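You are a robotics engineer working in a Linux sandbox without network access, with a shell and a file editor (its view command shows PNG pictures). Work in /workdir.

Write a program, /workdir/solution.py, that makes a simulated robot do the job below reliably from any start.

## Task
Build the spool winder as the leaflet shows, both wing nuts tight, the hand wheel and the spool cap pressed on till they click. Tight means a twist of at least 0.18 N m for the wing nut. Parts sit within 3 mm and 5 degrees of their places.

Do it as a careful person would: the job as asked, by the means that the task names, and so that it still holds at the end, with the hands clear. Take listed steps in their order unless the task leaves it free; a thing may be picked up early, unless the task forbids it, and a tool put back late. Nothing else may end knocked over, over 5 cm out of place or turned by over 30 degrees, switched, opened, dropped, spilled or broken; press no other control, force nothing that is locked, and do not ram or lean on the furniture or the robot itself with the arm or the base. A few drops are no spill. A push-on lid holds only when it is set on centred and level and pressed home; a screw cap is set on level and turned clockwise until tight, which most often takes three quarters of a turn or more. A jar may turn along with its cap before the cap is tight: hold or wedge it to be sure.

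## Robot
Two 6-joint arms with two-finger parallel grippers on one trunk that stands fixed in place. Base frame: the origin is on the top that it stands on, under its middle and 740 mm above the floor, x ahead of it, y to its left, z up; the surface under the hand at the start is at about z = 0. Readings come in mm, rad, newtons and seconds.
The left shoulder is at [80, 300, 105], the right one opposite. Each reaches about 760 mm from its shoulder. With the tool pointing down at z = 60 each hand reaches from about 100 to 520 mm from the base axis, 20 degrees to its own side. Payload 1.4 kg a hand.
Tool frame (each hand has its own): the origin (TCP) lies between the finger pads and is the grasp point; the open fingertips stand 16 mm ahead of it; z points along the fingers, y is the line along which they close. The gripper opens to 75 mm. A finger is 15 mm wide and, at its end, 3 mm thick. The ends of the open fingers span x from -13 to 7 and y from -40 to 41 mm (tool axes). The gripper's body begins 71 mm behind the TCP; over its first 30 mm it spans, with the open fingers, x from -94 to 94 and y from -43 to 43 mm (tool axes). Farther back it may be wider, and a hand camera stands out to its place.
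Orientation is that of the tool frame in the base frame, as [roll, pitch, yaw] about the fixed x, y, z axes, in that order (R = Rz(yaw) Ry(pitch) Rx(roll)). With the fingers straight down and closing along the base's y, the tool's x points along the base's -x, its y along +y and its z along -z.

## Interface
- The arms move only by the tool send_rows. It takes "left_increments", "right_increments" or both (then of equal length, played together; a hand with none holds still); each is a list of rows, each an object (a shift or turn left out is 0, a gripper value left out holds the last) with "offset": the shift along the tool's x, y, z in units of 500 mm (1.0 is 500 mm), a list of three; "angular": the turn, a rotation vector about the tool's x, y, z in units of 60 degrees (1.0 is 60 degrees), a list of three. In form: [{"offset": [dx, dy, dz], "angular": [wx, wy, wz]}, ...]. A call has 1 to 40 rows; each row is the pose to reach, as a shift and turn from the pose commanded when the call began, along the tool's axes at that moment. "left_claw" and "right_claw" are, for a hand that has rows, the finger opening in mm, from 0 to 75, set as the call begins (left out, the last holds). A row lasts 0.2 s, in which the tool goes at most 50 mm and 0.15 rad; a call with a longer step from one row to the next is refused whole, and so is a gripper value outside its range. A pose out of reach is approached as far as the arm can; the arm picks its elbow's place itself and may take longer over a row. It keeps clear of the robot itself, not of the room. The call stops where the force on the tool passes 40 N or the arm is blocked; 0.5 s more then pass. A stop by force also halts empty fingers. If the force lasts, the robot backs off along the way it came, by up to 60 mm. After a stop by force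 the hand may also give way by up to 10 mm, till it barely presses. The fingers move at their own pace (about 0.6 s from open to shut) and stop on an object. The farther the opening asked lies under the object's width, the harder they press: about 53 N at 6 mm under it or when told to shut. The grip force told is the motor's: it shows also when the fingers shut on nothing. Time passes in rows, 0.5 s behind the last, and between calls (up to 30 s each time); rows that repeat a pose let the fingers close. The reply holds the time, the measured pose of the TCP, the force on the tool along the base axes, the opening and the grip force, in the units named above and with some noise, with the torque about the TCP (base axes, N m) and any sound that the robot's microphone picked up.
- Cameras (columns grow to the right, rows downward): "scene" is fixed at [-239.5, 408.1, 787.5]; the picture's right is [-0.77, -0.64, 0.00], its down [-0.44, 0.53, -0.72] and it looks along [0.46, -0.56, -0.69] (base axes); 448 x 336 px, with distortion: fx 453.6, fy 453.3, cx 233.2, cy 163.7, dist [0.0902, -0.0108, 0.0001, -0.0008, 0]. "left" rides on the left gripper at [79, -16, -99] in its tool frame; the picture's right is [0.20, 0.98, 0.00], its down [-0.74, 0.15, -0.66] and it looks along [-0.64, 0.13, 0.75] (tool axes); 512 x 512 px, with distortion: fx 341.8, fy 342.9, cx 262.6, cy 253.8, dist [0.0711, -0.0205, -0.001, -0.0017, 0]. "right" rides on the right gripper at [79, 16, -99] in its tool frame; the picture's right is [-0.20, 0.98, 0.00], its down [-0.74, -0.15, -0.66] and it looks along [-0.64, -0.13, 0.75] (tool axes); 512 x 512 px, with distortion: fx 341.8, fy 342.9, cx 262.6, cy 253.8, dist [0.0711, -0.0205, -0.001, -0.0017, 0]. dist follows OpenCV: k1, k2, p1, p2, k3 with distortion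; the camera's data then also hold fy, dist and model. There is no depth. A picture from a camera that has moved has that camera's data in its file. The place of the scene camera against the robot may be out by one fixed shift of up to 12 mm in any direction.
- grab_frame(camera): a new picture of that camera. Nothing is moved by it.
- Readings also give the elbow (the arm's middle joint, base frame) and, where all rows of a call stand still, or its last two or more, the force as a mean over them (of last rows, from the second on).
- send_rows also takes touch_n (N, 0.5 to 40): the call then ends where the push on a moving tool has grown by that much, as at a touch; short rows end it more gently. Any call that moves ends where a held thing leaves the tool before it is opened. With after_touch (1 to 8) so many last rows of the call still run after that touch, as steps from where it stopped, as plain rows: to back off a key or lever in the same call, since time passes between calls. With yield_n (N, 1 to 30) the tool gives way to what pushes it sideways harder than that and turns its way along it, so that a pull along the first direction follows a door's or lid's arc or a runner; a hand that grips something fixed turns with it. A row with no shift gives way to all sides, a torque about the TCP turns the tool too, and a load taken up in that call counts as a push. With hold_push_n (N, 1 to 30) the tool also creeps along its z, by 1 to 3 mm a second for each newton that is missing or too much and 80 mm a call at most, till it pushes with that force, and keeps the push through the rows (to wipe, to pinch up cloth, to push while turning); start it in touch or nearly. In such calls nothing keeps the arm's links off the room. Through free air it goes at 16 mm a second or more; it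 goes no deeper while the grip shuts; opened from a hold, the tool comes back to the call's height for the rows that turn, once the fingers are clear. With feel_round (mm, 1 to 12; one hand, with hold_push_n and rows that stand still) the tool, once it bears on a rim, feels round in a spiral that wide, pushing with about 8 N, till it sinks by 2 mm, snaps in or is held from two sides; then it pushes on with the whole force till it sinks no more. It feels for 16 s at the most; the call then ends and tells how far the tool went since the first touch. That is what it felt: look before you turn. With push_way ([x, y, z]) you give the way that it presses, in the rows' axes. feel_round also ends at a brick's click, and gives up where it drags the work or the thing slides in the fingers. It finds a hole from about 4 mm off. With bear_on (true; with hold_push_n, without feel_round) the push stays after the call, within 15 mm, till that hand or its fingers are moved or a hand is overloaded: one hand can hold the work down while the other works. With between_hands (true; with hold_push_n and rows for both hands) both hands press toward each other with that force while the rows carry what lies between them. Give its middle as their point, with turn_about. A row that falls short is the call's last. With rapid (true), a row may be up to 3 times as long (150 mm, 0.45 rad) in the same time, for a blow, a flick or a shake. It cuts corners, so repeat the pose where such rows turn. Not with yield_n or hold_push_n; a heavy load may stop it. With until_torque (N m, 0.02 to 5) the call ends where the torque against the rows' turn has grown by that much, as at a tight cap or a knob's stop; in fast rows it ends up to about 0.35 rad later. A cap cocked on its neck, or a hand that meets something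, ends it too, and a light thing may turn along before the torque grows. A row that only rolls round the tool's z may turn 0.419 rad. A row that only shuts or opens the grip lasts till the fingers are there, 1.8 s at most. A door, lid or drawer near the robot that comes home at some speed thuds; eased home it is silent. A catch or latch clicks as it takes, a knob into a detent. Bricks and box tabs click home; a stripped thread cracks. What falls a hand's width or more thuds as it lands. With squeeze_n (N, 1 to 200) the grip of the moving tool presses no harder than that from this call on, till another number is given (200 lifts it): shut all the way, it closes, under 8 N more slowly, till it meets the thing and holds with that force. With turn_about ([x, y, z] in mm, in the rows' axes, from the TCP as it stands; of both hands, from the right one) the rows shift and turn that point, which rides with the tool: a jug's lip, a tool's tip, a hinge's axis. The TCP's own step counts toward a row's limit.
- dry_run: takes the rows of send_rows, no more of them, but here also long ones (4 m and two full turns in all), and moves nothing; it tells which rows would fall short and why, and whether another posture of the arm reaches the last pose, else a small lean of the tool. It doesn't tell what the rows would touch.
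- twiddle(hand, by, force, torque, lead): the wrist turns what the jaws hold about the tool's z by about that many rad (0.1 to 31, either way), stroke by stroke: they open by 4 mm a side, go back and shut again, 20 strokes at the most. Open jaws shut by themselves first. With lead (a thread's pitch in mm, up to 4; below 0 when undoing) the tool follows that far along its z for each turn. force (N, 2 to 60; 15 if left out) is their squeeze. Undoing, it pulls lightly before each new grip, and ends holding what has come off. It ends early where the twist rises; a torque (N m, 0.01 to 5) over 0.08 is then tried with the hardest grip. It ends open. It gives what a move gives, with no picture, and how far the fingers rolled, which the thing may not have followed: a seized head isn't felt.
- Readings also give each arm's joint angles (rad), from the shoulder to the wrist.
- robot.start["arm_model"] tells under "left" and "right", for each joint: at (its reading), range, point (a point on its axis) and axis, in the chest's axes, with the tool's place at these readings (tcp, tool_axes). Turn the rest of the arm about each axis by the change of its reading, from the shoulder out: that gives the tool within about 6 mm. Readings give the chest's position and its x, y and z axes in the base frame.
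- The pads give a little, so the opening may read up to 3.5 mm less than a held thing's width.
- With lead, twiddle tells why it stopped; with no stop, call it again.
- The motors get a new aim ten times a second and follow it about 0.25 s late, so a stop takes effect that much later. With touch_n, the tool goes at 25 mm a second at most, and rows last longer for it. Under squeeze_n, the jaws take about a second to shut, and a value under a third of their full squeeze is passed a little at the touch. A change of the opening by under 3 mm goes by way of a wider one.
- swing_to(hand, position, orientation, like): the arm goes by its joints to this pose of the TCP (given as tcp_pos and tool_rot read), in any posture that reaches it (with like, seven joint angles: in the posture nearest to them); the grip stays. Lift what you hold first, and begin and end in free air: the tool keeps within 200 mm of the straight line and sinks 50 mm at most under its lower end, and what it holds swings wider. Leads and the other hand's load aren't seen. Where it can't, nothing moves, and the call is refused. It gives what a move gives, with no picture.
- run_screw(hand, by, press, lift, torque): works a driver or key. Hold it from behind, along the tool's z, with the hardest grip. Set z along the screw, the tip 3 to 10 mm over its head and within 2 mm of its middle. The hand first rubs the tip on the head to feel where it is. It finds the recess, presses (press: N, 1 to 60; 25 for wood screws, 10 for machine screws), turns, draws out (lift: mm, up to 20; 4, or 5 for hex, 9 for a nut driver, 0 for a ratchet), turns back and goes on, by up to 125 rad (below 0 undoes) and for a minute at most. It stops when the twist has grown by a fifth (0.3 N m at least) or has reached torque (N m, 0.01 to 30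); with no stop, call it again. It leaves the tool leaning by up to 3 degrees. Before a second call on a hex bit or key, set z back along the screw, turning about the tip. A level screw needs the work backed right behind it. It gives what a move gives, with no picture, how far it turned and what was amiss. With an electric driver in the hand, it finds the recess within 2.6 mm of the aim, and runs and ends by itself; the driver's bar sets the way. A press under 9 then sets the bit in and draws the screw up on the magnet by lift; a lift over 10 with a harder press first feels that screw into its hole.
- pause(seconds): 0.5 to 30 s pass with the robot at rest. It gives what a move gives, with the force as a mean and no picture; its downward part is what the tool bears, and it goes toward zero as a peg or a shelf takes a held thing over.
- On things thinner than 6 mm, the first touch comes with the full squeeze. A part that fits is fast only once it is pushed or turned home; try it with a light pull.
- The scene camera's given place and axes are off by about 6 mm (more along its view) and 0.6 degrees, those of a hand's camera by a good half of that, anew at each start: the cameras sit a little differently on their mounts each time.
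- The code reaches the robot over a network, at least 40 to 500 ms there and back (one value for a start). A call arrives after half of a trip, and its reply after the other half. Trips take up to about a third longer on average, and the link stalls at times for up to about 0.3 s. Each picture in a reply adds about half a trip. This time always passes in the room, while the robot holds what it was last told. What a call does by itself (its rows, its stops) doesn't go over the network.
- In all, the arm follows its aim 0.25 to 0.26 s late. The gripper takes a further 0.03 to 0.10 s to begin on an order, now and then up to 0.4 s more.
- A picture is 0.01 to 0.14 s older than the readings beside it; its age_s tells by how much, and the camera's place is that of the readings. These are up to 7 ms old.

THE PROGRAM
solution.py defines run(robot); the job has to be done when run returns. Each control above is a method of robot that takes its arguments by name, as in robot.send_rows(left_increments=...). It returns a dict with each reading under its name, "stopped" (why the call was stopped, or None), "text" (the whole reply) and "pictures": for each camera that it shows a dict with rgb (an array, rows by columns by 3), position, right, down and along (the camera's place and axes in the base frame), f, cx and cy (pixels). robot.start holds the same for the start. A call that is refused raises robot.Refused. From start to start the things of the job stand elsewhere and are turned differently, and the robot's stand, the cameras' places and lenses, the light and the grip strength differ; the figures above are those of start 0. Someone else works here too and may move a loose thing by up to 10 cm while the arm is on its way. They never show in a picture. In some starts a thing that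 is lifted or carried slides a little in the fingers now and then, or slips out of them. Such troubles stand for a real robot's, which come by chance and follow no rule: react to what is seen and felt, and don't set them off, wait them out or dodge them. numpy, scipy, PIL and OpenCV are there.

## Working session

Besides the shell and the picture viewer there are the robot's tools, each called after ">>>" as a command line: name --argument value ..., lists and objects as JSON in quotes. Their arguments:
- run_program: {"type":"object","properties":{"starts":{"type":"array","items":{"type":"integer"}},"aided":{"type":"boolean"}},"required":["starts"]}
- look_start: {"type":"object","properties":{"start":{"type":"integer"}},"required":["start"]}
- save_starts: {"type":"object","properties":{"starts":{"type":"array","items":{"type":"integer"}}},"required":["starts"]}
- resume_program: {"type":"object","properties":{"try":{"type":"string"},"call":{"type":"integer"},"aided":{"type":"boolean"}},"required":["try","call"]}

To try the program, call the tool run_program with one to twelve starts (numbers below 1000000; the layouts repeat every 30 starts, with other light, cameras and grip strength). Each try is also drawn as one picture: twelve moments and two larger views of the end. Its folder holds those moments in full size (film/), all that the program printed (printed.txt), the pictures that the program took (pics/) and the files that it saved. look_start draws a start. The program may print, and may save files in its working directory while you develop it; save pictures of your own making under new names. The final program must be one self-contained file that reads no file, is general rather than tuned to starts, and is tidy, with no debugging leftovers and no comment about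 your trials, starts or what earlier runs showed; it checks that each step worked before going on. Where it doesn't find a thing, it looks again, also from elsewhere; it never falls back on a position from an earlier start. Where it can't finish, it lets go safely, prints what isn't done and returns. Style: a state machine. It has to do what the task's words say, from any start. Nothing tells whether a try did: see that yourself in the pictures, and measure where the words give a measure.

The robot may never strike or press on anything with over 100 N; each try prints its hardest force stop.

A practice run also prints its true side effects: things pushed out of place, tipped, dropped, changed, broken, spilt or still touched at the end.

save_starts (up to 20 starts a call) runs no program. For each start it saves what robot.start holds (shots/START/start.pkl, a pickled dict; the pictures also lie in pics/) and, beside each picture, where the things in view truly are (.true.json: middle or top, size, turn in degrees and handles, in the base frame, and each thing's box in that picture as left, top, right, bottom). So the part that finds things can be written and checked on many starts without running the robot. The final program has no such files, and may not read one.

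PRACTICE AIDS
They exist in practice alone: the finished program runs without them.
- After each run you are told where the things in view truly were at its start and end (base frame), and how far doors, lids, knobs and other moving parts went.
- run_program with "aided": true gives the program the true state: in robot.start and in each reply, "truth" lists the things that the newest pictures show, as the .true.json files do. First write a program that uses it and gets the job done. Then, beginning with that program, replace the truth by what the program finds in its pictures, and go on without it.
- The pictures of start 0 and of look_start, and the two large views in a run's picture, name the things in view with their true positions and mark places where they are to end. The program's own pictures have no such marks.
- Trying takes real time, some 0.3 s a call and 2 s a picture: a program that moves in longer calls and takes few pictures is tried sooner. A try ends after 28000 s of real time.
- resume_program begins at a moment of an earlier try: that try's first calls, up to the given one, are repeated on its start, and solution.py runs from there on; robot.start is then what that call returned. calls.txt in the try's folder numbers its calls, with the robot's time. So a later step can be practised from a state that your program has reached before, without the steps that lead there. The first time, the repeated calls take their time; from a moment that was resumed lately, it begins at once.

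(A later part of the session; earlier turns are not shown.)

```bash
cd /workdir && cat src/a_geometry.py src/b_camera.py src/c_shapes.py
```

```text
"""Builds the spool winder of the leaflet with two soft arms and their hand cameras.

The arms first calibrate themselves on the grain of the bench. Each part is then
found, picked up, measured in the fingers, lined up with its seat and pressed home.
Lengths are in mm, angles in rad, forces in N; poses are 4 x 4 matrices.
"""
import re
from contextlib import suppress
from dataclasses import dataclass, replace
from functools import cached_property, lru_cache
from itertools import islice, product

import cv2
import numpy as np
from scipy.spatial.transform import Rotation

# ---------------------------------------------------------------- geometry

UP = np.array([0.0, 0.0, 1.0])
DOWN = np.diag([-1.0, 1.0, -1.0])
DEG = np.pi / 180


def rot(vector):
    return cv2.Rodrigues(np.array(vector, float))[0]


def rotvec(matrix):
    return Rotation.from_matrix(matrix[:3, :3]).as_rotvec()


def rx(angle):
    c, s = np.cos(angle), np.sin(angle)
    return np.array([[1, 0, 0], [0, c, -s], [0, s, c]])


def ry(angle):
    c, s = np.cos(angle), np.sin(angle)
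    return np.array([[c, 0, s], [0, 1, 0], [-s, 0, c]])


def rz(angle):
    c, s = np.cos(angle), np.sin(angle)
    return np.array([[c, -s, 0], [s, c, 0], [0, 0, 1]])


def pose(rotation, position=(0, 0, 0)):
    result = np.eye(4)
    result[:3, :3] = rotation
    result[:3, 3] = position
    return result


def shift(x=0.0, y=0.0, z=0.0):
    return pose(np.eye(3), (x, y, z))


def upright(x, y, z=0.0, yaw=0.0):
    return pose(rz(yaw), (x, y, z))


def twist(six):
    return pose(rot(six[3:]), six[:3])


def inverse(frame):
    return np.linalg.inv(frame)


def apply(frame, points):
    return np.asarray(points) @ frame[:3, :3].T + frame[:3, 3]


def yaw_of(frame):
    return np.arctan2(frame[1, 0], frame[0, 0])


def wrap(angle, period=2 * np.pi):
    return (angle + period / 2) % period - period / 2


def ramp(value, low, high):
    return np.clip((value - low) / (high - low), 0, 1)


def norm(vectors):
    return np.linalg.norm(vectors, axis=-1)


def unit(vectors):
    return vectors / (norm(vectors)[..., None] + 1e-12)


# ---------------------------------------------------------------- kinematics

SIDE = {"left": 1.0, "right": -1.0}
ROOT = {hand: np.array([60.0, 300.0 * side, 0.0]) for hand, side in SIDE.items()}
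JOINT_LOW = np.array([-2.583, -1.536, 0.35, -1.536, 0.035, -2.059])
JOINT_HIGH = np.array([3.019, 2.059, 3.054, 1.536, 3.107, 2.059])
FLANGE_TO_TOOL = pose(DOWN, (-44, 0, -166.25))
LINK_MASS = np.array([0.0, 1.4, 1.0, 0.45, 0.4, 0.7])
LINK_CENTRE = np.array([(0, 0, 0), (0, 0, 132), (122, 0, 55), (20, 0, -55), (0, 0, -35), (-15, 0, -85)])
GEAR_GIVE = np.array([0, 0.0005, 0.0005, 0.015, 0.015, 0])


def links(hand, q):
    """Frames of the six links, relative to the foot of the arm."""
    side = SIDE[hand]
    frames = [pose(rz(-side * q[0]), (0, 0, 105))]
    for step in (pose(ry(q[1]), (20, 0, 0)),
                 pose(ry(q[2] - np.pi / 2), (0, 0, 264)),
                 pose(ry(q[3] - np.pi / 2), (245, 0, 60)),
                 pose(rx(side * (q[4] - np.pi / 2)), (0, 0, -74)),
                 pose(rz(side * q[5]))):
        frames.append(frames[-1] @ step)
    return np.array(frames)


def joint_axes(hand, frames):
    side = SIDE[hand]
    local = [(0, 0, -side), (0, 1, 0), (0, 1, 0), (0, 1, 0), (side, 0, 0), (0, 0, side)]
    return np.einsum("jab,jb->ja", frames[:, :3, :3], local)


def forward(hand, q):
    """Tool pose as the robot reckons it from its motors."""
    return shift(*ROOT[hand]) @ links(hand, q)[-1] @ FLANGE_TO_TOOL


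def backward(hand, tool):
    """Joint angles for a tool pose, or None beyond the length of the arm."""
    side = SIDE[hand]
    flange = tool @ inverse(FLANGE_TO_TOOL)
    wrist = flange[:3, 3] - ROOT[hand] - 105 * UP
    bearing = np.arctan2(wrist[1], wrist[0])
    m = rz(-bearing) @ flange[:3, :3]
    pitch = np.arctan2(m[0, 2], m[2, 2])
    out = np.hypot(wrist[0], wrist[1]) - 20 + 74 * np.sin(pitch)
    high = wrist[2] + 74 * np.cos(pitch)
    upper, fore = 264, np.hypot(245, 60)
    cosine = (out ** 2 + high ** 2 - upper ** 2 - fore ** 2) / (2 * upper * fore)
    if abs(cosine) > 1:
        return None
    bend = np.arccos(cosine)
    shoulder = np.arctan2(out, high) - np.arctan2(fore * np.sin(bend), upper + fore * cosine)
    elbow = bend + np.arctan2(60, 245)
    return np.array([-side * bearing, shoulder, elbow, pitch - shoulder - elbow + np.pi,
                     np.pi / 2 - side * np.arcsin(np.clip(m[1, 2], -1, 1)),
                     side * np.arctan2(m[1, 0], m[1, 1])])


def jacobian(hand, q):
    frames = links(hand, q)
    axes = joint_axes(hand, frames)
    arms = (frames[-1] @ FLANGE_TO_TOOL)[:3, 3] - frames[:, :3, 3]
    return np.vstack([np.cross(axes, arms).T, axes.T])


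def sag(hand, q):
    """How far the weight of the arm turns each joint beyond its motor."""
    frames = links(hand, q)
    origins = frames[:, :3, 3]
    centres = np.einsum("jab,jb->ja", frames[:, :3, :3], LINK_CENTRE) + origins
    beyond = np.triu(np.ones((6, 6))) * LINK_MASS
    lever = beyond @ centres - beyond.sum(1)[:, None] * origins
    axes = joint_axes(hand, frames)
    return GEAR_GIVE * 0.00981 * (lever[:, 0] * axes[:, 1] - lever[:, 1] * axes[:, 0])


def read_joints(reply, hand):
    """Joint angles, sharpened with the less noisy reading of the tool pose."""
    q = np.delete(reply[hand + "_joint angles"], 2)
    tool = forward(hand, q)
    turned = Rotation.from_euler("xyz", reply[hand + "_tool_rot"]).as_matrix() @ tool[:3, :3].T
    miss = np.r_[reply[hand + "_tcp_pos"] - tool[:3, 3], rotvec(turned)]
    weight = 1 / np.repeat([0.08, 0.001], 3)
    system = np.vstack([jacobian(hand, q) * weight[:, None], np.eye(6) / 0.0007])
    return q + np.linalg.lstsq(system, np.r_[miss * weight, np.zeros(6)], rcond=None)[0]


# ---------------------------------------------------------------- cameras

CAMERA_MOUNT = {"left": pose(rot(np.radians([-34.334, -27.963, 74.698])), (79, -16.3, -99)),
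                "right": pose(rot(np.radians([-29.511, -36.227, 96.821])), (79, 16.3, -99))}
FULLY_OPEN = 75.0
# Straight stretches of a finger's outline (tool axes, y from its pad) and how many points to use on each.
FINGER_EDGES = [((-8.2, -0.4, 13), (-43.2, 1.8, -25), 16), ((5.4, 4.45, 7), (5.55, 8.5, -15), 10),
                ((5.65, 13.4, -25), (5.6, 21.8, -45), 8), ((-3, 0, 16), (3, 0, 16), 3),
                ((5.2, 0.5, 16), (5.6, 1.5, 16), 2)]
FINGER_OUTLINE = np.array([(5.5, 0, 16), (5.5, 2.8, 16), (5.5, 4.5, 7), (5.5, 8.5, -14), (5.5, 15.5, -30),
                           (5.5, 22, -45), (5.5, 30, -62), (5.5, 30, -75), (-30, 3, -68), (-62, 3, -45),
                           (-43, 1.8, -25), (-24, 0.5, -4), (-5.5, -0.5, 16)])
PALM_ROW = 405
BENCH_COLOUR = np.array([0.80, 0.74, 0.625], np.float32)


def sample(image, pixels, how=cv2.INTER_LINEAR):
    """Image values at pixel places of any shape; zero outside the image."""
    flat = np.asarray(pixels, np.float32).reshape(-1, 2)
    rows = np.resize(flat, (len(flat) // 512 + 1, 512, 2))
    values = cv2.remap(image, rows, None, how).reshape((-1,) + image.shape[2:])
    return values[:len(flat)].reshape(pixels.shape[:-1] + image.shape[2:])


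class View:
    """One picture of a hand camera, with the place it was taken from."""

    def __init__(self, picture, hand, q, opening):
        self.rgb, self.hand, self.q, self.opening = np.asarray(picture["rgb"], np.uint8), hand, q, opening
        self.focal = np.array([picture["f"], picture.get("fy", picture["f"])])
        self.middle = np.array([picture["cx"], picture["cy"]])
        self.distortion = np.array(picture.get("dist", np.zeros(5)), float)
        self.tool = self.camera = self.clear = self.gain = None

    def locate(self, model):
        """Takes the camera's place and colour balance from the arm model and masks the fingers."""
        self.tool, self.gain = model.tool(self.q), model.gain
        self.camera = self.tool @ model.camera_mount
        fingers = np.zeros(self.rgb.shape[:2], np.uint8)
        for side in (1, -1):
            outline = (FINGER_OUTLINE + (0, self.opening / 2, 0)) * (1, side, 1)
            cv2.fillPoly(fingers, [self.project(apply(self.tool, outline)).round().astype(np.int32)], 1)
        fingers[PALM_ROW:] = fingers[0] = fingers[:, 0] = fingers[:, -1] = 1
        self.clear = 1 - cv2.dilate(fingers, np.ones((7, 7), np.uint8))
        return self

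    @property
    def eye(self):
        return self.camera[:3, 3]

    def project(self, points):
        local = (np.asarray(points) - self.eye) @ self.camera[:3, :3]
        depth = np.maximum(local[..., 2], 1e-3)
        x, y = np.clip(local[..., 0] / depth, -1.3, 1.3), np.clip(local[..., 1] / depth, -1.3, 1.3)
        k1, k2, p1, p2 = self.distortion[:4]
        r2 = x * x + y * y
        scale = 1 + k1 * r2 + k2 * r2 * r2
        bent = np.stack([x * scale + 2 * p1 * x * y + p2 * (r2 + 2 * x * x),
                         y * scale + p1 * (r2 + 2 * y * y) + 2 * p2 * x * y], -1)
        return bent * self.focal + self.middle

    def rays(self, pixels):
        bent = (np.array(pixels, float).reshape(-1, 1, 2) - self.middle) / self.focal
        straight = cv2.undistortPoints(bent, np.eye(3), self.distortion).reshape(-1, 2)
        return np.c_[straight, np.ones(len(straight))] @ self.camera[:3, :3].T

    def on_level(self, pixels, z):
        rays = self.rays(pixels)
        return self.eye + rays * ((z - self.eye[2]) / np.minimum(rays[:, 2:], -1e-3))

    def sees(self, pixels):
        return sample(self.clear, pixels, cv2.INTER_NEAREST) > 0

    def light(self):
        """The balanced picture in linear light, in which blur does not shift edges."""
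        return self.colours() ** 2

    def colours(self):
        """The picture, balanced so that white is about (1, 1, 1)."""
        return self.rgb * self.gain


def edge_profiles(image, pixels, normals, reach):
    """Contrast along each normal, at every half pixel from just beyond -reach to just beyond reach."""
    along = normals[:, None, ::-1] * (1, -1)
    scan = pixels[:, None] + np.arange(-reach - 1, reach + 1.01, 0.5)[:, None] * normals[:, None]
    profile = sample(image, np.array([scan - along, scan, scan + along])).mean(0)
    return norm((profile[:, 2:] - profile[:, :-2]) / (profile.mean(1, keepdims=True) + 0.03))


def find_edges(image, pixels, normals, reach):
    """Offset along each normal of the strongest nearby step in the image, and its contrast."""
    slope = edge_profiles(image, pixels, normals, reach)
    steps = np.arange(-reach, reach + 0.01, 0.5)
    peaks = slope[:, 1:-1] * (slope[:, 1:-1] >= np.maximum(slope[:, :-2], slope[:, 2:]))
    best = np.argmax(peaks * (1 - 0.4 * (steps / reach) ** 2), 1)
    before, peak, after = (slope[np.arange(len(best)), best + i] for i in range(3))
    fraction = np.clip(0.5 * (before - after) / np.minimum(before - 2 * peak + after, -1e-6), -1, 1)
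    return steps[best] + 0.5 * fraction, peaks[np.arange(len(best)), best]


def edge_normals(view, points, tangents):
    pixels = view.project(points)
    return pixels, unit(view.project(points + 0.05 * tangents) - pixels)[:, ::-1] * (-1, 1)


# ---------------------------------------------------------------- self-calibration

# Spread of the unknowns of one arm: joint offsets, camera mount, foot of the arm.
MODEL_SPREAD = np.array([0.04] * 6 + [2.4, 2.4, 4.5, 0.004, 0.004, 0.004] + [12, 3, 3, 0.02, 0.02, 1e-6])
PLAY_SPREAD = np.array([2.3, 0.7, 0.7, 2.0, 1.5, 1.5]) * 1e-3


class ArmModel:
    """Maps motor angles to where the tool and its camera really are, and back."""

    def __init__(self, hand, errors=np.zeros(len(MODEL_SPREAD)), gain=None):
        self.hand, self.errors, self.gain = hand, errors, gain
        self.camera_mount = CAMERA_MOUNT[hand] @ twist(errors[6:12])
        self.foot = shift(*ROOT[hand]) @ twist(errors[12:]) @ shift(*-ROOT[hand])

    def tool(self, q):
        return self.foot @ forward(self.hand, q + self.errors[:6] + sag(self.hand, q))

    def camera(self, q):
        return self.tool(q) @ self.camera_mount

    def joints(self, tool):
        q = backward(self.hand, inverse(self.foot) @ tool)
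        return None if q is None else q - self.errors[:6] - sag(self.hand, q - self.errors[:6])


def bench_gain(views):
    """Channel gains that give the bench, which fills most pictures, its usual colour."""
    pixels = np.concatenate([view.rgb[:200:4, ::4].reshape(-1, 3) for view in views]) + 1.0
    wood = pixels[pixels[:, 0] > 1.15 * pixels[:, 2]]
    return (BENCH_COLOUR / np.median(wood, 0)).astype(np.float32)


def finger_evidence(views):
    """Normal equations for the camera mount, from the outline of the open fingers."""
    view = views[0]
    image = np.mean([v.rgb for v in views], 0, dtype=np.float32)
    points, tangents = [], []
    for side, (start, end, count) in product((1, -1), FINGER_EDGES):
        start, end = (np.array([start, end]) + (0, view.opening / 2, 0)) * (1, side, 1)
        points.extend(start + (end - start) * (i + 0.5) / count for i in range(count))
        tangents.extend([unit(end - start)] * count)

    def seen_as(errors):
        return view.camera @ inverse(CAMERA_MOUNT[view.hand] @ twist(errors))

    errors = np.zeros(6)
    for reach in (32, 24, 12, 5, 3, 2):
        frame = seen_as(errors)
        pixels, normals = edge_normals(view, apply(frame, points), tangents @ frame[:3, :3].T)
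        offset, _ = find_edges(image, pixels, normals, reach)
        slopes = np.array([((view.project(apply(seen_as(errors + 1e-5 * e), points)) - pixels) * normals).sum(1)
                           for e in np.eye(6)]) / 1e-5
        weight = 1 / (1 + (4 * offset / reach) ** 2) / 0.6 ** 2
        matrix, vector = (slopes * weight) @ slopes.T, slopes @ (weight * (offset + errors @ slopes))
        errors = np.linalg.solve(matrix + np.diag(MODEL_SPREAD[6:12] ** -2), vector)
    return matrix, vector


def grain_features(view):
    """Keypoints of the wood grain: places on the bench, camera rays and descriptors."""
    half = 260
    corner = view.eye[:2] + 200 * view.camera[:2, 2] - half
    coarse = np.arange(1.5, 2 * half, 4)
    ground = np.dstack(np.meshgrid(corner[0] + coarse, corner[1] + coarse, 0.0))
    size = (2 * half, 2 * half)
    pixels = cv2.resize(view.project(ground).astype(np.float32), size)
    near = cv2.resize(norm(ground - view.eye), size) < 2 * view.eye[2]
    colours = view.colours()
    tint = -np.diff(np.log(cv2.GaussianBlur(colours, (0, 0), 1.2) / BENCH_COLOUR + 0.02), axis=2)
    wood = sample(view.clear * (norm(tint) < 0.14), pixels, cv2.INTER_NEAREST) * near
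    wood = cv2.erode(wood, np.ones((5, 5), np.uint8))
    grey = np.log(sample(colours.mean(2), pixels) + 0.02) * wood
    mean = cv2.GaussianBlur(grey, (0, 0), 8) / (cv2.GaussianBlur(wood.astype(np.float32), (0, 0), 8) + 1e-4)
    grain = np.clip(128 + 1200 * (grey - mean) * wood, 0, 255).astype(np.uint8)
    inner = cv2.erode(wood, np.ones((11, 11), np.uint8))
< truncated lines 363-485 >
...: float
    half_y: float
    corner: float
    bottom: float
    top: float
    x: float = 0.0
    y: float = 0.0
    chamfer: float = 0.0
    colour: str = ""
    bore: bool = False
    crisp: bool = True

    def outside(self, points):
        """Distance of points from the outline, seen from above; negative inside."""
        gap = np.abs(points[..., :2] - (self.x, self.y)) - (self.half_x - self.corner, self.half_y - self.corner)
        dx, dy = gap[..., 0], gap[..., 1]
        return np.hypot(np.maximum(dx, 0), np.maximum(dy, 0)) + np.minimum(np.maximum(dx, dy), 0) - self.corner

    def distance(self, points):
        return np.maximum(self.outside(points), np.maximum(points[..., 2] - self.top, self.bottom - points[..., 2]))

    @lru_cache(maxsize=None)
    def outline(self):
        """Points round the outline at z = 0, and their outward normals."""
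        points, normals = [], []
        inner = np.array([self.half_x - self.corner, self.half_y - self.corner, 0])
        count = int(np.clip(1.3 * self.corner, 5, 16)) if self.corner > 1.5 else 0
        corners = [inner * signs for signs in ((1, 1, 0), (-1, 1, 0), (-1, -1, 0), (1, -1, 0), (1, 1, 0))]
        for quarter in range(4):
            for i in range(count):
                normals.append(rz((quarter + (i + 0.5) / count) * np.pi / 2)[:, 0])
                points.append(corners[quarter] + self.corner * normals[-1])
            side = corners[quarter + 1] - corners[quarter]
            steps = int(2.5 * np.sqrt(norm(side)))
            for i in range(steps):
                normals.append(rz((quarter + 1) * np.pi / 2)[:, 0])
                points.append(corners[quarter] + self.corner * normals[-1] + side * (i + 0.5) / steps)
        return np.array(points) + (self.x, self.y, 0), np.array(normals)


def disc(radius, bottom, top, **more):
    return Solid(radius, radius, radius, bottom, top, **more)


def bore(radius, level, x=0.0, y=0.0):
    return disc(radius, level, level, x=x, y=y, bore=True)


@dataclass(frozen=True, eq=False)
class Kind:
    name: str
    colour: str
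    solids: tuple
    period: float = 0.0     # turn after which it looks the same; 0 if it is round
    teeth: int = 0

    @cached_property
    def height(self):
        return max(solid.top for solid in self.solids)

    @cached_property
    def radius(self):
        return max(norm(solid.outline()[0]).max() for solid in self.solids)

    @cached_property
    def skin(self):
        """Points round the lower and upper rims of its solids."""
        return np.vstack([solid.outline()[0][::3] + level * UP
                          for solid in self.solids if not solid.bore for level in (solid.bottom, solid.top)])


PLATE, ROW = 14.0, 18.0
AXLE_X, STUD_X, POST_Y = (-56.0, -16.0, 18.0, 52.0), (-100.0, 100.0), -38.0
HOLDER_X, SPARE_HOLE_X = (-31.0, 1.0, 33.0, 65.0), -65.0

BASE = Kind("base", "slate", (
    Solid(114.8, 53.8, 6, 0, PLATE), bore(5.05, PLATE, 0, POST_Y), *(bore(4.05, PLATE, x, ROW) for x in AXLE_X),
    *(disc(2.8, PLATE, 44.8, x=x, y=ROW, chamfer=0.9, colour="steel") for x in STUD_X)), period=2 * np.pi)
HOLDER = Kind("axle holder", "white", (
    Solid(82.9, 15.9, 4, 0, 14), bore(5.45, 14, SPARE_HOLE_X), *(bore(4.5, 14, x) for x in HOLDER_X)), period=np.pi)
AXLE = Kind("axle", "steel", (disc(3.95, 0, 34, chamfer=1),))
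CRANK = Kind("crank gear", "red", (
    disc(27.5, 0, 10, crisp=False), disc(6.9, 10, 25), Solid(4.6, 4.6, 0, 25, 36, chamfer=0.4)),
    period=np.pi / 2, teeth=26)
SMALL_IDLER = Kind("small idler", "yellow", (
    disc(15.5, 0, 10, crisp=False), disc(8.1, 10.2, 14.7, chamfer=0.4), bore(4.3, 14.7), bore(4.3, 0)), teeth=14)
LARGE_IDLER = Kind("large idler", "green", (
    disc(21.5, 0, 10, crisp=False), disc(8.1, 10.2, 14.7, chamfer=0.4), bore(4.3, 14.7), bore(4.3, 0)), teeth=20)
SPINDLE = Kind("spindle gear", "blue", (
    disc(15.5, 0, 10, crisp=False), disc(6.9, 10, 58.8, chamfer=1), disc(4, 58.8, 66.7, chamfer=1)), teeth=14)
PILLAR = Kind("pillar", "white", (disc(8, 0, 15.5, chamfer=0.4), bore(3.3, 15.5)))
BRIDGE = Kind("bridge", "white", (
    Solid(110.7, 12.85, 4, 0, 7.9), *(bore(3.35, 7.9, x) for x in STUD_X),
    *(bore(r, 7.9, x) for r, x in zip((7.6, 4.6, 4.6, 7.6), AXLE_X)),
    Solid(3, 9, 0, 7, 7.91, x=-79, colour="red", crisp=False)), period=2 * np.pi)
NUT = Kind("wing nut", "steel", (
    disc(6.9, 0, 7, chamfer=1.3), bore(3.35, 7), bore(3.35, 0),
    *(Solid(half, 1.6, 0, low, high, x=side * x, crisp=False) for side in (-1, 1)
      for half, low, high, x in ((2, 3, 7, 9), (3, 7, 11, 10.6), (2.4, 11, 15.5, 12.9)))), period=np.pi)
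COLLAR = Kind("collar", "orange", (disc(18, 0, 7.5, chamfer=0.4), bore(7.55, 7.5)))
WHEEL = Kind("hand wheel", "dark", (
    disc(28.1, 11.5, 18.8, chamfer=0.6), disc(12, 0, 11.5, crisp=False),
    disc(6.25, 18.8, 41, x=19, chamfer=1, colour="red"),
    *(bore(5.5, 18.8, 18 * np.cos(a), 18 * np.sin(a)) for a in np.arange(1, 6) * np.pi / 3)), period=2 * np.pi)
SPOOL = Kind("spool", "purple", (
    disc(28.9, 24.2, 25.8, chamfer=0.3), disc(28.9, 0, 1.6), disc(15, 1.6, 24.2, crisp=False), bore(7.6, 25.8)))
CAP = Kind("spool cap", "blue", (disc(12.8, 0, 13, chamfer=1.1), bore(4.3, 0)))
POST = Kind("guide post", "green", (
    disc(7.9, 9.8, 47, chamfer=0.4), disc(4.7, 0, 9.8), disc(2.95, 47, 64, chamfer=0.8, colour="steel")))
ROLLER = Kind("guide roller", "yellow", (disc(11, 0, 13.5, chamfer=0.4), bore(3.3, 13.5)))


@dataclass(frozen=True)
class Fall:
    """How a part may lie after a fall, and its width at the level where the fingers then take it.

    `rests` gives, for each lean in degrees, a lean at which it can be let go to come to rest more upright.
    """
    rests: dict
    width: float
    level: float
    roll: float = 0.0


FALLS = {AXLE: Fall({90: 0}, 8, 21), CRANK: Fall({131: 50}, 55, 5), SPINDLE: Fall({100: 15}, 14, 27),
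         SMALL_IDLER: Fall({90: 20, 180: 92}, 31, 5), LARGE_IDLER: Fall({90: 20, 180: 91}, 43, 5),
         PILLAR: Fall({90: 12}, 16, 8), NUT: Fall({90: 8, 123: 33}, 30, 13, np.pi / 2), COLLAR: Fall({90: 20}, 36, 4),
         WHEEL: Fall({152: 58}, 56, 15, np.pi), SPOOL: Fall({90: 20}, 58, 22), CAP: Fall({90: 15, 180: 93}, 26, 7),
         POST: Fall({90: 0}, 16, 30), ROLLER: Fall({90: 15}, 22, 7)}


def leans_of(kind):
    """The leans, in degrees, at which a thing can rest on the bench."""
    return (0, *FALLS[kind].rests) if kind in FALLS else (0,)


@lru_cache(maxsize=None)
def lying(kind, lean):
    """The frame of a part that leans towards x by so many degrees and touches the bench, its middle over the origin."""
    if not lean:
        return np.eye(4)
    axes = ry(lean * DEG) @ rz(FALLS[kind].roll)
    return pose(axes, (-kind.height / 2 * axes[0, 2], 0, -(kind.skin @ axes[2]).min()))


@dataclass(eq=False)
class Body:
    """A thing in the room; its frame has the origin under its middle and z up its axis."""
    kind: Kind
    frame: np.ndarray

    @property
    def place(self):
        return self.frame[:3, 3]

    @property
    def middle(self):
        return apply(self.frame, self.kind.height / 2 * UP)

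    @property
    def lean(self):
        return min(leans_of(self.kind), key=lambda lean: abs(np.cos(lean * DEG) - self.frame[2, 2]))

    @property
    def floor(self):
        """The level of what it rests on: the bench or the plate of the base."""
        return PLATE * (apply(self.frame, self.kind.skin)[:, 2].min() > PLATE / 2)

    def turned(self, turn, pivot):
        return Body(self.kind, pose(rz(turn), pivot) @ shift(*-pivot) @ self.frame)

    def distance(self, points):
        local = apply(inverse(self.frame), points)
        return np.min([solid.distance(local) for solid in self.kind.solids if not solid.bore], 0)

    def hides(self, points, eye, margin):
        """Which points are behind this body, grown by the margin."""
        inward = inverse(self.frame)
        points, eye = apply(inward, points), apply(inward, eye)
        hidden = np.zeros(len(points), bool)
        rise = eye[2] - points[:, 2] + 1e-9
        for solid in self.kind.solids:
            if not solid.bore:
                enter = np.clip((solid.bottom - margin - points[:, 2]) / rise, 0, 1)
                leave = np.clip((solid.top + margin - solid.chamfer * (margin < 0) - points[:, 2]) / rise, 0, 1)
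                way = eye[:2] - points[:, :2]
                nearest = (((solid.x, solid.y) - points[:, :2]) * way).sum(1) / ((way * way).sum(1) + 1e-9)
                nearest = np.clip(nearest, np.minimum(enter, leave), np.maximum(enter, leave))
                crossing = points[:, :2] + np.array([enter, nearest, leave])[..., None] * way
                hidden |= (enter != leave) & (solid.outside(crossing).min(0) < margin)
        return hidden

    def edges(self, eye):
        """Points and directions of the edges that face the eye."""
        eye = apply(inverse(self.frame), eye)
        points, tangents = [], []
        for solid in self.kind.solids:
            if not solid.crisp:
                continue
            rim, normals = solid.outline()
            along = np.cross(UP, normals)
            facing = ((eye - rim) * normals).sum(1)
            inset = np.where(facing > 0, 1, facing + eye[2] - solid.top < 0)[:, None] * solid.chamfer
            points.append(rim - inset * normals + (solid.top - solid.chamfer + inset) * UP)
            tangents.append(along)
            if solid.bore:
                continue
            front = facing * (solid.top - solid.bottom) > 1.2 * norm(eye - rim)
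            points.append(rim[front] + solid.bottom * UP)
            tangents.append(along[front])
            towards = (eye - (solid.x, solid.y, 0)) * (1, 1, 0)
            if solid.corner == solid.half_x and norm(towards) > 1.5 * solid.corner:
                count = int(0.7 * (solid.top - solid.bottom) * norm(towards) / norm(eye))
                levels = np.linspace(solid.bottom, solid.top - solid.chamfer, count + 2)[1:-1, None] * UP
                for angle in np.arccos(solid.corner / norm(towards)) * np.array([1, -1]):
                    points.append((solid.x, solid.y, 0) + solid.corner * rz(angle) @ unit(towards) + levels)
                    tangents.append(np.tile(np.sign(angle) * UP, (count, 1)))
        return apply(self.frame, np.vstack(points)), np.vstack(tangents) @ self.frame[:3, :3].T


def visible(view, points, body, others):
    seen = view.sees(view.project(points)) & ~body.hides(points, view.eye, -0.3)
    sight = unit(body.place - view.eye)
    for other in others:
        size = body.kind.radius + body.kind.height + other.kind.radius + other.kind.height
        if norm(np.cross(other.place - view.eye, sight)) < size:
            seen &= ~other.hides(points, view.eye, 1.0) | (other.distance(points) < 1.0)
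    return seen


def fit(view, body, spread, others=(), axes=np.eye(3), search=np.zeros((1, 3))):
    """Moves a body's frame onto its edges in a picture; also gives the share of edges that were found.

    It first takes the best of the shifts in `search`; `spread` tells how far it may then
    shift along, and turn about, each of the given axes.
    """
    image = view.light()
    middle = apply(body.frame, min(body.kind.height / 2, 15) * UP)
    about = pose(axes, middle)
    stiffness = np.maximum(spread, 1e-6) ** -2.0
    start, change, moved, share = np.zeros(6), np.zeros(6), body, 0.0
    for reach in (0, 3, 2, 2):
        points, tangents = moved.edges(view.eye)
        seen = visible(view, points, moved, others)
        if seen.sum() < 8:
            return body.frame, 0.0
        points = points[seen]
        pixels, normals = edge_normals(view, points, tangents[seen])
        push = ((view.project(points + 0.01 * np.eye(3)[:, None]) - pixels) * normals).sum(2).T / 0.01
        slopes = np.hstack([push @ axes, np.cross(points - middle, push) @ axes])
        if reach:
            offset, contrast = find_edges(image, pixels, normals, reach)
            trust = ramp(contrast, 0, 0.2) ** 2 / (1 + (2 * offset / reach) ** 2) ** 2
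            change += np.linalg.solve((slopes.T * trust) @ slopes + np.diag(stiffness),
                                      slopes.T @ (trust * offset) - stiffness * change)
            share = np.mean((np.abs(offset) < 1.0) & (contrast > 0.08))
        else:
            offsets = search @ slopes[:, :3].T
            far = np.ceil(np.abs(offsets).max()) + 1
            profiles = np.tanh(edge_profiles(image, pixels, normals, far) / 0.4)
            support = profiles[np.arange(len(points)), np.round(2 * (offsets + far) + 1).astype(int)].mean(1)
            start[:3] = search[np.argmax(support * (1 - 0.01 * norm(search)))]
        moved = Body(body.kind, about @ twist(start + change) @ inverse(about) @ body.frame)
    return moved.frame, share


def fit_held(view, body, resting, odds):
    """Like fit, for a body in the fingers; it is taken to have swung there if that is better by `odds`."""
    axes, steps = rz(yaw_of(view.tool @ pose(rz(np.pi / 2))) - np.pi / 2), np.arange(-5, 5.1, 0.5)[:, None]
    spread = np.array([1, 0.4, 0.1 if resting else 0.4, 0.003, 0.006, 0.05 * (body.kind in (BRIDGE, WHEEL))])
    pads, search = pose(axes, apply(view.tool, 10 * UP)), steps * (1, 0, 0)
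    still = fit(view, body, spread, axes=axes, search=search)
    spread[4] = 0.04
    if not resting:
        spread[[0, 2]], search = (0.3, 2), steps[steps[:, 0] <= 1] * UP
    swung = max((fit(view, Body(body.kind, pads @ pose(ry(angle)) @ inverse(pads) @ body.frame), spread,
                     axes=axes, search=search) for angle in np.array([0, -5, 5, -10, 10, -15, 15]) * DEG),
                key=lambda result: result[1])
    return swung if swung[1] > still[1] + odds else still


def track(view, body, pivot, others):
    """Like fit, for a large flat body that may also have slid a little or turned about a pivot."""
    spread = (2, 2, 0.4, 0.001, 0.001, 0.01)
    best = fit(view, body, spread, others, search=shifts_within(3, 0.5))
    for turn in sorted(np.arange(-12, 12.1, 1.5) * DEG, key=abs):
        if best[1] < 0.6:
            turned = body.turned(turn, pivot)
            turned.frame, _ = fit(view, turned, spread, others, search=shifts_within(10, 1))
            best = max(best, fit(view, turned, spread, others), key=lambda result: result[1])
    return best


def joined(whole, kind, seat):
    """The kind that results when a part is added at a seat; what can turn is taken as a blurred disc."""
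    solids = []
    for solid in kind.solids:
        if solid.bore and not solid.top:
            continue
        if kind is not BRIDGE and not solid.corner:
            solid = disc(norm(solid.outline()[0]).max(), solid.bottom, solid.top, crisp=False)
        x, y, z = apply(seat, (solid.x, solid.y, 0))
        solids.append(replace(solid, x=x, y=y, bottom=solid.bottom + z, top=solid.top + z,
                              colour=solid.colour or kind.colour))
    return replace(whole, solids=whole.solids + tuple(solids))
```

```bash
cd /workdir && cat src/d_finding.py
```

```text
# ---------------------------------------------------------------- finding things

CELL = 2.5
BENCH_AREA = np.array([(20.0, -780.0), (700.0, 520.0)])
# Direction of each paint in log-colour space, its width, and the strength from which it counts.
PAINTS = {"red": (6, 17, 0.36), "orange": (39, 15, 0.34), "yellow": (78, 16, 0.37),
          "green": (140, 30, 0.22), "blue": (-125, 25, 0.27), "purple": (-60, 20, 0.2)}
# Brightness at which a pixel begins to count as each grey, and at which it counts in full.
GREYS = {"white": (0.35, 0.55), "dark": (0.8, 0.55), "steel": (0.12, 0.25)}


@lru_cache(maxsize=40)
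def smoothed(view):
    return cv2.GaussianBlur(view.rgb, (0, 0), 1.0)


def tints(view, pixels):
    """Balanced colours at pixel places; channels that are burnt out are made up to between white and wood."""
    raw = sample(smoothed(view), pixels)
    rgb = raw * view.gain
    for channel, ratio in ((1, 1.12), (0, 1.06)):
        rgb[..., channel] = np.maximum(rgb[..., channel], (raw[..., channel] > 250) * ratio * rgb[..., channel + 1])
    return rgb


def likeness(colour, rgb):
    """How much balanced colours are of the named colour, from 0 to 1."""
    red, green, blue = np.moveaxis(np.log(rgb + 0.02), -1, 0)
    warmth, cast, light = red - blue, 2 * green - red - blue, rgb[..., 1]
    if colour in PAINTS:
        hue, width, strength = PAINTS[colour]
        off_hue = np.abs(wrap(np.arctan2(green - blue, red - green) / DEG - hue, 360))
        return ramp(off_hue, width + 5, width - 3) * ramp(np.hypot(green - blue, red - green) - strength, -0.06, 0.06)
    if colour == "bench":
        return ramp(warmth, 0.13, 0.19) * ramp(warmth, 0.62, 0.52) * ramp(np.abs(cast - 0.08), 0.2, 0.14)
    plain = ramp(np.abs(cast), 0.22, 0.14)
    if colour == "slate":
        return plain * ramp(warmth, 0.0, -0.06) * ramp(warmth, -0.42, -0.32) * ramp(light, 0.9, 0.8)
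    return plain * ramp(warmth, 0.21, 0.13) * ramp(warmth, -0.16, -0.08) * ramp(light, *GREYS[colour])


def ground_grid(area):
    return np.stack(np.meshgrid(*(np.arange(low, high, CELL) for low, high in area.T), 0.0, indexing="ij"), -1)[:, :, 0]


def mosaic(views, colour, level, area):
    """Evidence, from -1 to 1, for a colour on a level plane; 0 where nothing was seen."""
    grid = ground_grid(area).astype(np.float32) + np.float32(level * UP)
    evidence, total = np.zeros((2,) + grid.shape[:2])
    for view in views:
        low, high = ((view.eye[:2] + 250 * view.camera[:2, 2] + [[-330], [330]] - area[0]) / CELL).clip(0).astype(int)
        window = slice(low[0], high[0]), slice(low[1], high[1])
        if grid[window].size:
            pixels = view.project(grid[window])
            seen = view.sees(pixels)
            weight = ((view.eye[2] - level) / norm(grid[window][seen] - view.eye)) ** 4
            if len(weight):
                evidence[window][seen] += weight * (2 * likeness(colour, tints(view, pixels[seen])) - 1)
                total[window][seen] += weight
    return evidence / (total + 0.005)


def footprint_peaks(solid, colour, floor, views, area, count):
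    """Frames on a level floor at which a solid fits the mosaic of a colour best."""
    plate = solid.half_x > 50
    evidence = mosaic(views, colour, floor + (solid.top if plate else 0.3 * solid.bottom + 0.7 * solid.top), area)
    half = CELL * np.ceil((np.hypot(solid.half_x, solid.half_y) + 10) / CELL)
    patch = ground_grid(np.array([(-half, -half), (half + 1, half + 1)]))
    best, best_yaw = np.full(evidence.shape, -np.inf), np.zeros(evidence.shape)
    for yaw in np.arange(0, 180, 3 if plate else 15 if solid.half_x != solid.half_y else 180) * DEG:
        gap = solid.outside(patch @ rz(yaw))
        inside, ring = gap < 0, (gap > 2) & (gap < 10)
        score = cv2.filter2D(np.float32(evidence), -1, np.float32(inside / inside.sum() - ring / ring.sum()),
                             borderType=cv2.BORDER_CONSTANT)
        best_yaw[score > best] = yaw
        best = np.maximum(best, score)
    grid, frames = ground_grid(area) + floor * UP, []
    while len(frames) < count and best.max() > 0.3:
        peak = np.unravel_index(best.argmax(), best.shape)
        frames.append(pose(rz(best_yaw[peak]), grid[peak]))
        best[norm(grid - grid[peak]) < solid.half_x + 10] = 0
    return frames


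def probes(body, eye):
    """Points near a body, grouped by what a ray from the eye through them should show."""
    across = np.linalg.svd((body.middle - eye)[None])[2][1:]
    size = 1.15 * np.hypot(body.kind.radius, body.kind.height / 2) + 4
    steps = np.linspace(-size, size, int(np.clip(1.3 * size, 30, 110)))
    points = body.middle + np.array(np.meshgrid(steps, steps)).reshape(2, -1).T @ across
    beyond = eye + 3 * (points - eye)
    near = body.hides(beyond, eye, 4.0)
    points, beyond = points[near], beyond[near]
    groups = {"around": ~body.hides(beyond, eye, 0.7), "bore": np.zeros(len(points), bool)}
    local, local_eye = apply(inverse(body.frame), points), apply(inverse(body.frame), eye)
    for solid in sorted(body.kind.solids, key=lambda s: (s.bore, s.top)):
        if solid.bore:
            mouth = local_eye + (solid.top - local_eye[2]) / (local[:, 2:] - local_eye[2]) * (local - local_eye)
            name, hit = "bore", solid.outside(mouth) < 0
            hit[hit] = ~body.hides(apply(body.frame, mouth[hit]), eye, -0.3)
        else:
            alone = Body(replace(body.kind, solids=(solid,)), body.frame)
            name, hit = solid.colour or body.kind.colour, alone.hides(beyond, eye, -0.3)
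        groups = {key: members & ~hit for key, members in groups.items()}
        groups[name] = groups.get(name, False) | hit
    return {name: points[members][::members.sum() // 200 + 1] for name, members in groups.items() if members.any()}


def resemblance(view, body, shifts):
    """For each shift of a body: how well the picture shows it there (up to 1), and how much of it is in view."""
    shown = {}
    for name, points in probes(body, view.eye).items():
        pixels = view.project(points + shifts[:, None])
        shown[name] = tints(view, pixels), view.sees(pixels)

    def mean(name, values, unseen=0.5):
        return ((values * shown[name][1]).sum(1) + unseen) / (shown[name][1].sum(1) + 1)

    colour = body.kind.colour
    inside, around = shown[colour][0], shown["around"][0]
    score = mean(colour, likeness(colour, inside)) - mean("around", likeness(colour, around))
    score *= 0.6 + 0.4 * mean("around", likeness("slate" if body.floor else "bench", around))
    if "red" in shown and colour != "red":
        score *= 0.4 + 0.6 * mean("red", likeness("red", shown["red"][0]))
    if "bore" in shown:
        darker = 1 - shown["bore"][0].max(-1) / mean(colour, inside.max(-1))[:, None]
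        score *= 0.6 + 0.55 * mean("bore", ramp(darker, 0.0, 0.25))
    return score, shown[colour][1].mean(1)


def shifts_within(reach, step):
    steps = np.arange(-reach, reach + 0.01, step)
    return np.array(list(product(steps, steps, [0.0])))


def best_views(body, views):
    """The few pictures that show a body most fully and from nearest."""
    solid = body.kind.solids[0]
    rim = apply(body.frame, solid.outline()[0] + solid.top * UP)
    worth = [view.sees(view.project(rim)).mean() ** 3 / norm(view.eye - body.place) for view in views]
    return [views[i] for i in np.argsort(worth)[:-5:-1] if worth[i] > 1e-4]


def settle(body, views, span=2 * np.pi):
    """The frame near a body's own that the colours in its pictures agree on most, and their agreement."""
    kind, views = body.kind, best_views(body, views)
    if kind.solids[0].half_x > kind.solids[0].half_y:
        rounds = [(np.add.outer(np.arange(0, kind.period, np.pi), (-DEG, 0, DEG)).ravel(), 4.5, 1.5, 3),
                  ((-0.4 * DEG, 0, 0.4 * DEG), 1, 1, 4)]
    elif body.lean % 180:
        rounds = [(np.arange(-span / 2, span / 2, 15 * DEG), 2 * round(3 + kind.height / 9), 2, 2),
                  (np.arange(-8, 9, 4) * DEG, 2, 1, 4)]
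    elif kind in (NUT, WHEEL):
        rounds = [(np.arange(0, kind.period, 20 * DEG), 6, 2, 2), ((-7 * DEG, 0, 7 * DEG), 2, 1, 4)]
    else:
        rounds = [((0,), 2 * round(3 + kind.height / 9), 2, 2), ((0,), 2, 1, 4)]
    frame, best = body.frame, 0.0
    for turns, reach, step, used in rounds:
        shifts, start, best = shifts_within(reach, step), Body(kind, frame), 0.0
        for turn in turns:
            turned = start.turned(turn, start.middle)
            total, weights = np.zeros(len(shifts)), 0.02
            for view in views[:used]:
                score, in_view = resemblance(view, turned, shifts)
                weight = (in_view * 200 / norm(view.eye - turned.place)) ** 2
                total, weights = total + weight * score, weights + weight
            if (total / weights).max() > best:
                best, frame = (total / weights).max(), shift(*shifts[(total / weights).argmax()]) @ turned.frame
        if best < 0.15:
            break
    return frame, best


def detect(kind, lean, floor, views, area, count):
    """Things of a kind that rest on a level floor at a lean, as (agreement of colours and edges, body)."""
    footprint, rest = kind.solids[0], lying(kind, lean)
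    if 0 < lean <= 100:
        footprint = Solid(kind.height / 2, FALLS[kind].width / 2, 2, 0, 1.5 * rest[2, 3])
    for peak in footprint_peaks(footprint, kind.colour, floor, views, area, count):
        frame, score = settle(Body(kind, peak @ rest), views)
        if score > 0.22:
            body = Body(kind, frame)
            share = np.mean([fit(view, body, (3, 3, 0, 0, 0, 0.05), search=shifts_within(2, 0.5))[1]
                             for view in best_views(body, views)[:2]])
            yield score * ramp(share, -0.2, 0.85) - 0.03 * (lean > 0), body


def take_stock(views, wanted, known, likely, floors=((0.0, BENCH_AREA),), leans=(0,)):
    """Bodies for a list of kinds, as far as the pictures show them; `likely` adds to the score of a place."""
    hits = [(score + likely(body), body) for kind, lean, (floor, area) in product(dict.fromkeys(wanted), leans, floors)
            for score, body in detect(kind, lean, floor, views, area, 8 * wanted.count(kind) * len(leans))]
    bodies = []
    for score, body in sorted(hits, key=lambda hit: -hit[0]):
        missing = wanted.count(body.kind) > sum(other.kind is body.kind for other in bodies)
        column = body.middle * (1, 1, 0) + np.outer(body.floor + 9 if body.floor else (3, 14), UP)
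        room = min(other.distance(column).min() for other in [*known, *bodies])
        trace('      hit', body.kind.name, body.lean, body.middle, round(score, 2), round(room)) if len(wanted) == 1 and score > 0.15 else 0  # DEV
        if missing and score > 0.3 and room > min(8, body.kind.radius - 1):
            bodies.append(body)
    return bodies


def close_to(middle):
    return lambda body: -0.25 * ramp(norm(body.middle - middle), 400, 800)


def area_round(body, margin):
    return body.place[:2] + np.array([[-1], [1]]) * (body.kind.radius + margin)


def square_turn(view, top):
    """The turn, about a frame at its middle, of the plain top face of the crank's square end."""
    shifts, grid, light = shifts_within(2, 0.25), shifts_within(5.8, 0.4), view.light()
    inside = np.abs(grid).max(1) < 4.3
    face = np.median(sample(light, view.project(apply(top, shifts))), 0)
    alike = np.exp(-(norm(np.log((light + 0.01) / (face + 0.01))) / 0.3) ** 2)

    def match(turn):
        seen = sample(alike, view.project(apply(top, grid @ rz(turn).T + shifts[:, None])))
        return (seen[:, inside].mean(1) - seen[:, ~inside].mean(1)).max()

    return max(np.arange(0, 90, 1.5) * DEG, key=match)


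def best_lookouts(cameras, ground, count=4):
    """Indices of the few camera poses that between them show a patch of the bench best."""
    local = np.array([apply(inverse(camera), ground.reshape(-1, 3)) for camera in cameras])
    sight = local[..., :2] / np.maximum(local[..., 2:], 1)
    worth = (np.abs(sight + (0, 0.3)) < (0.65, 0.4)).all(2) / norm(local)
    chosen = []
    for _ in range(count):
        chosen.append(worth.sum(1).argmax())
        worth[:, worth[chosen[-1]] > 0] *= 0.3
        worth[chosen[-1]] = 0
    return sorted(set(chosen))


def axles_in(holder, views):
    """The axles of a full holder, whose one empty hole, dark against its rim, tells which way round it lies."""
    def shade(x):
        rings = apply(holder.frame @ shift(x, 0, 14), np.multiply.outer((0.6, 2.4), AXLE.solids[0].outline()[0]))
        shades = [np.divide(*np.median(sample(smoothed(view), view.project(rings))[..., 1] + 1.0, 1))
                  for view in views if view.sees(view.project(rings)).all()]
        return np.median(shades) if shades else 0.55

    if shade(SPARE_HOLE_X) > shade(-SPARE_HOLE_X):
        holder.frame = holder.frame @ pose(rz(np.pi))
    return [Body(AXLE, holder.frame @ shift(x, 0, 4)) for x in HOLDER_X]
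```

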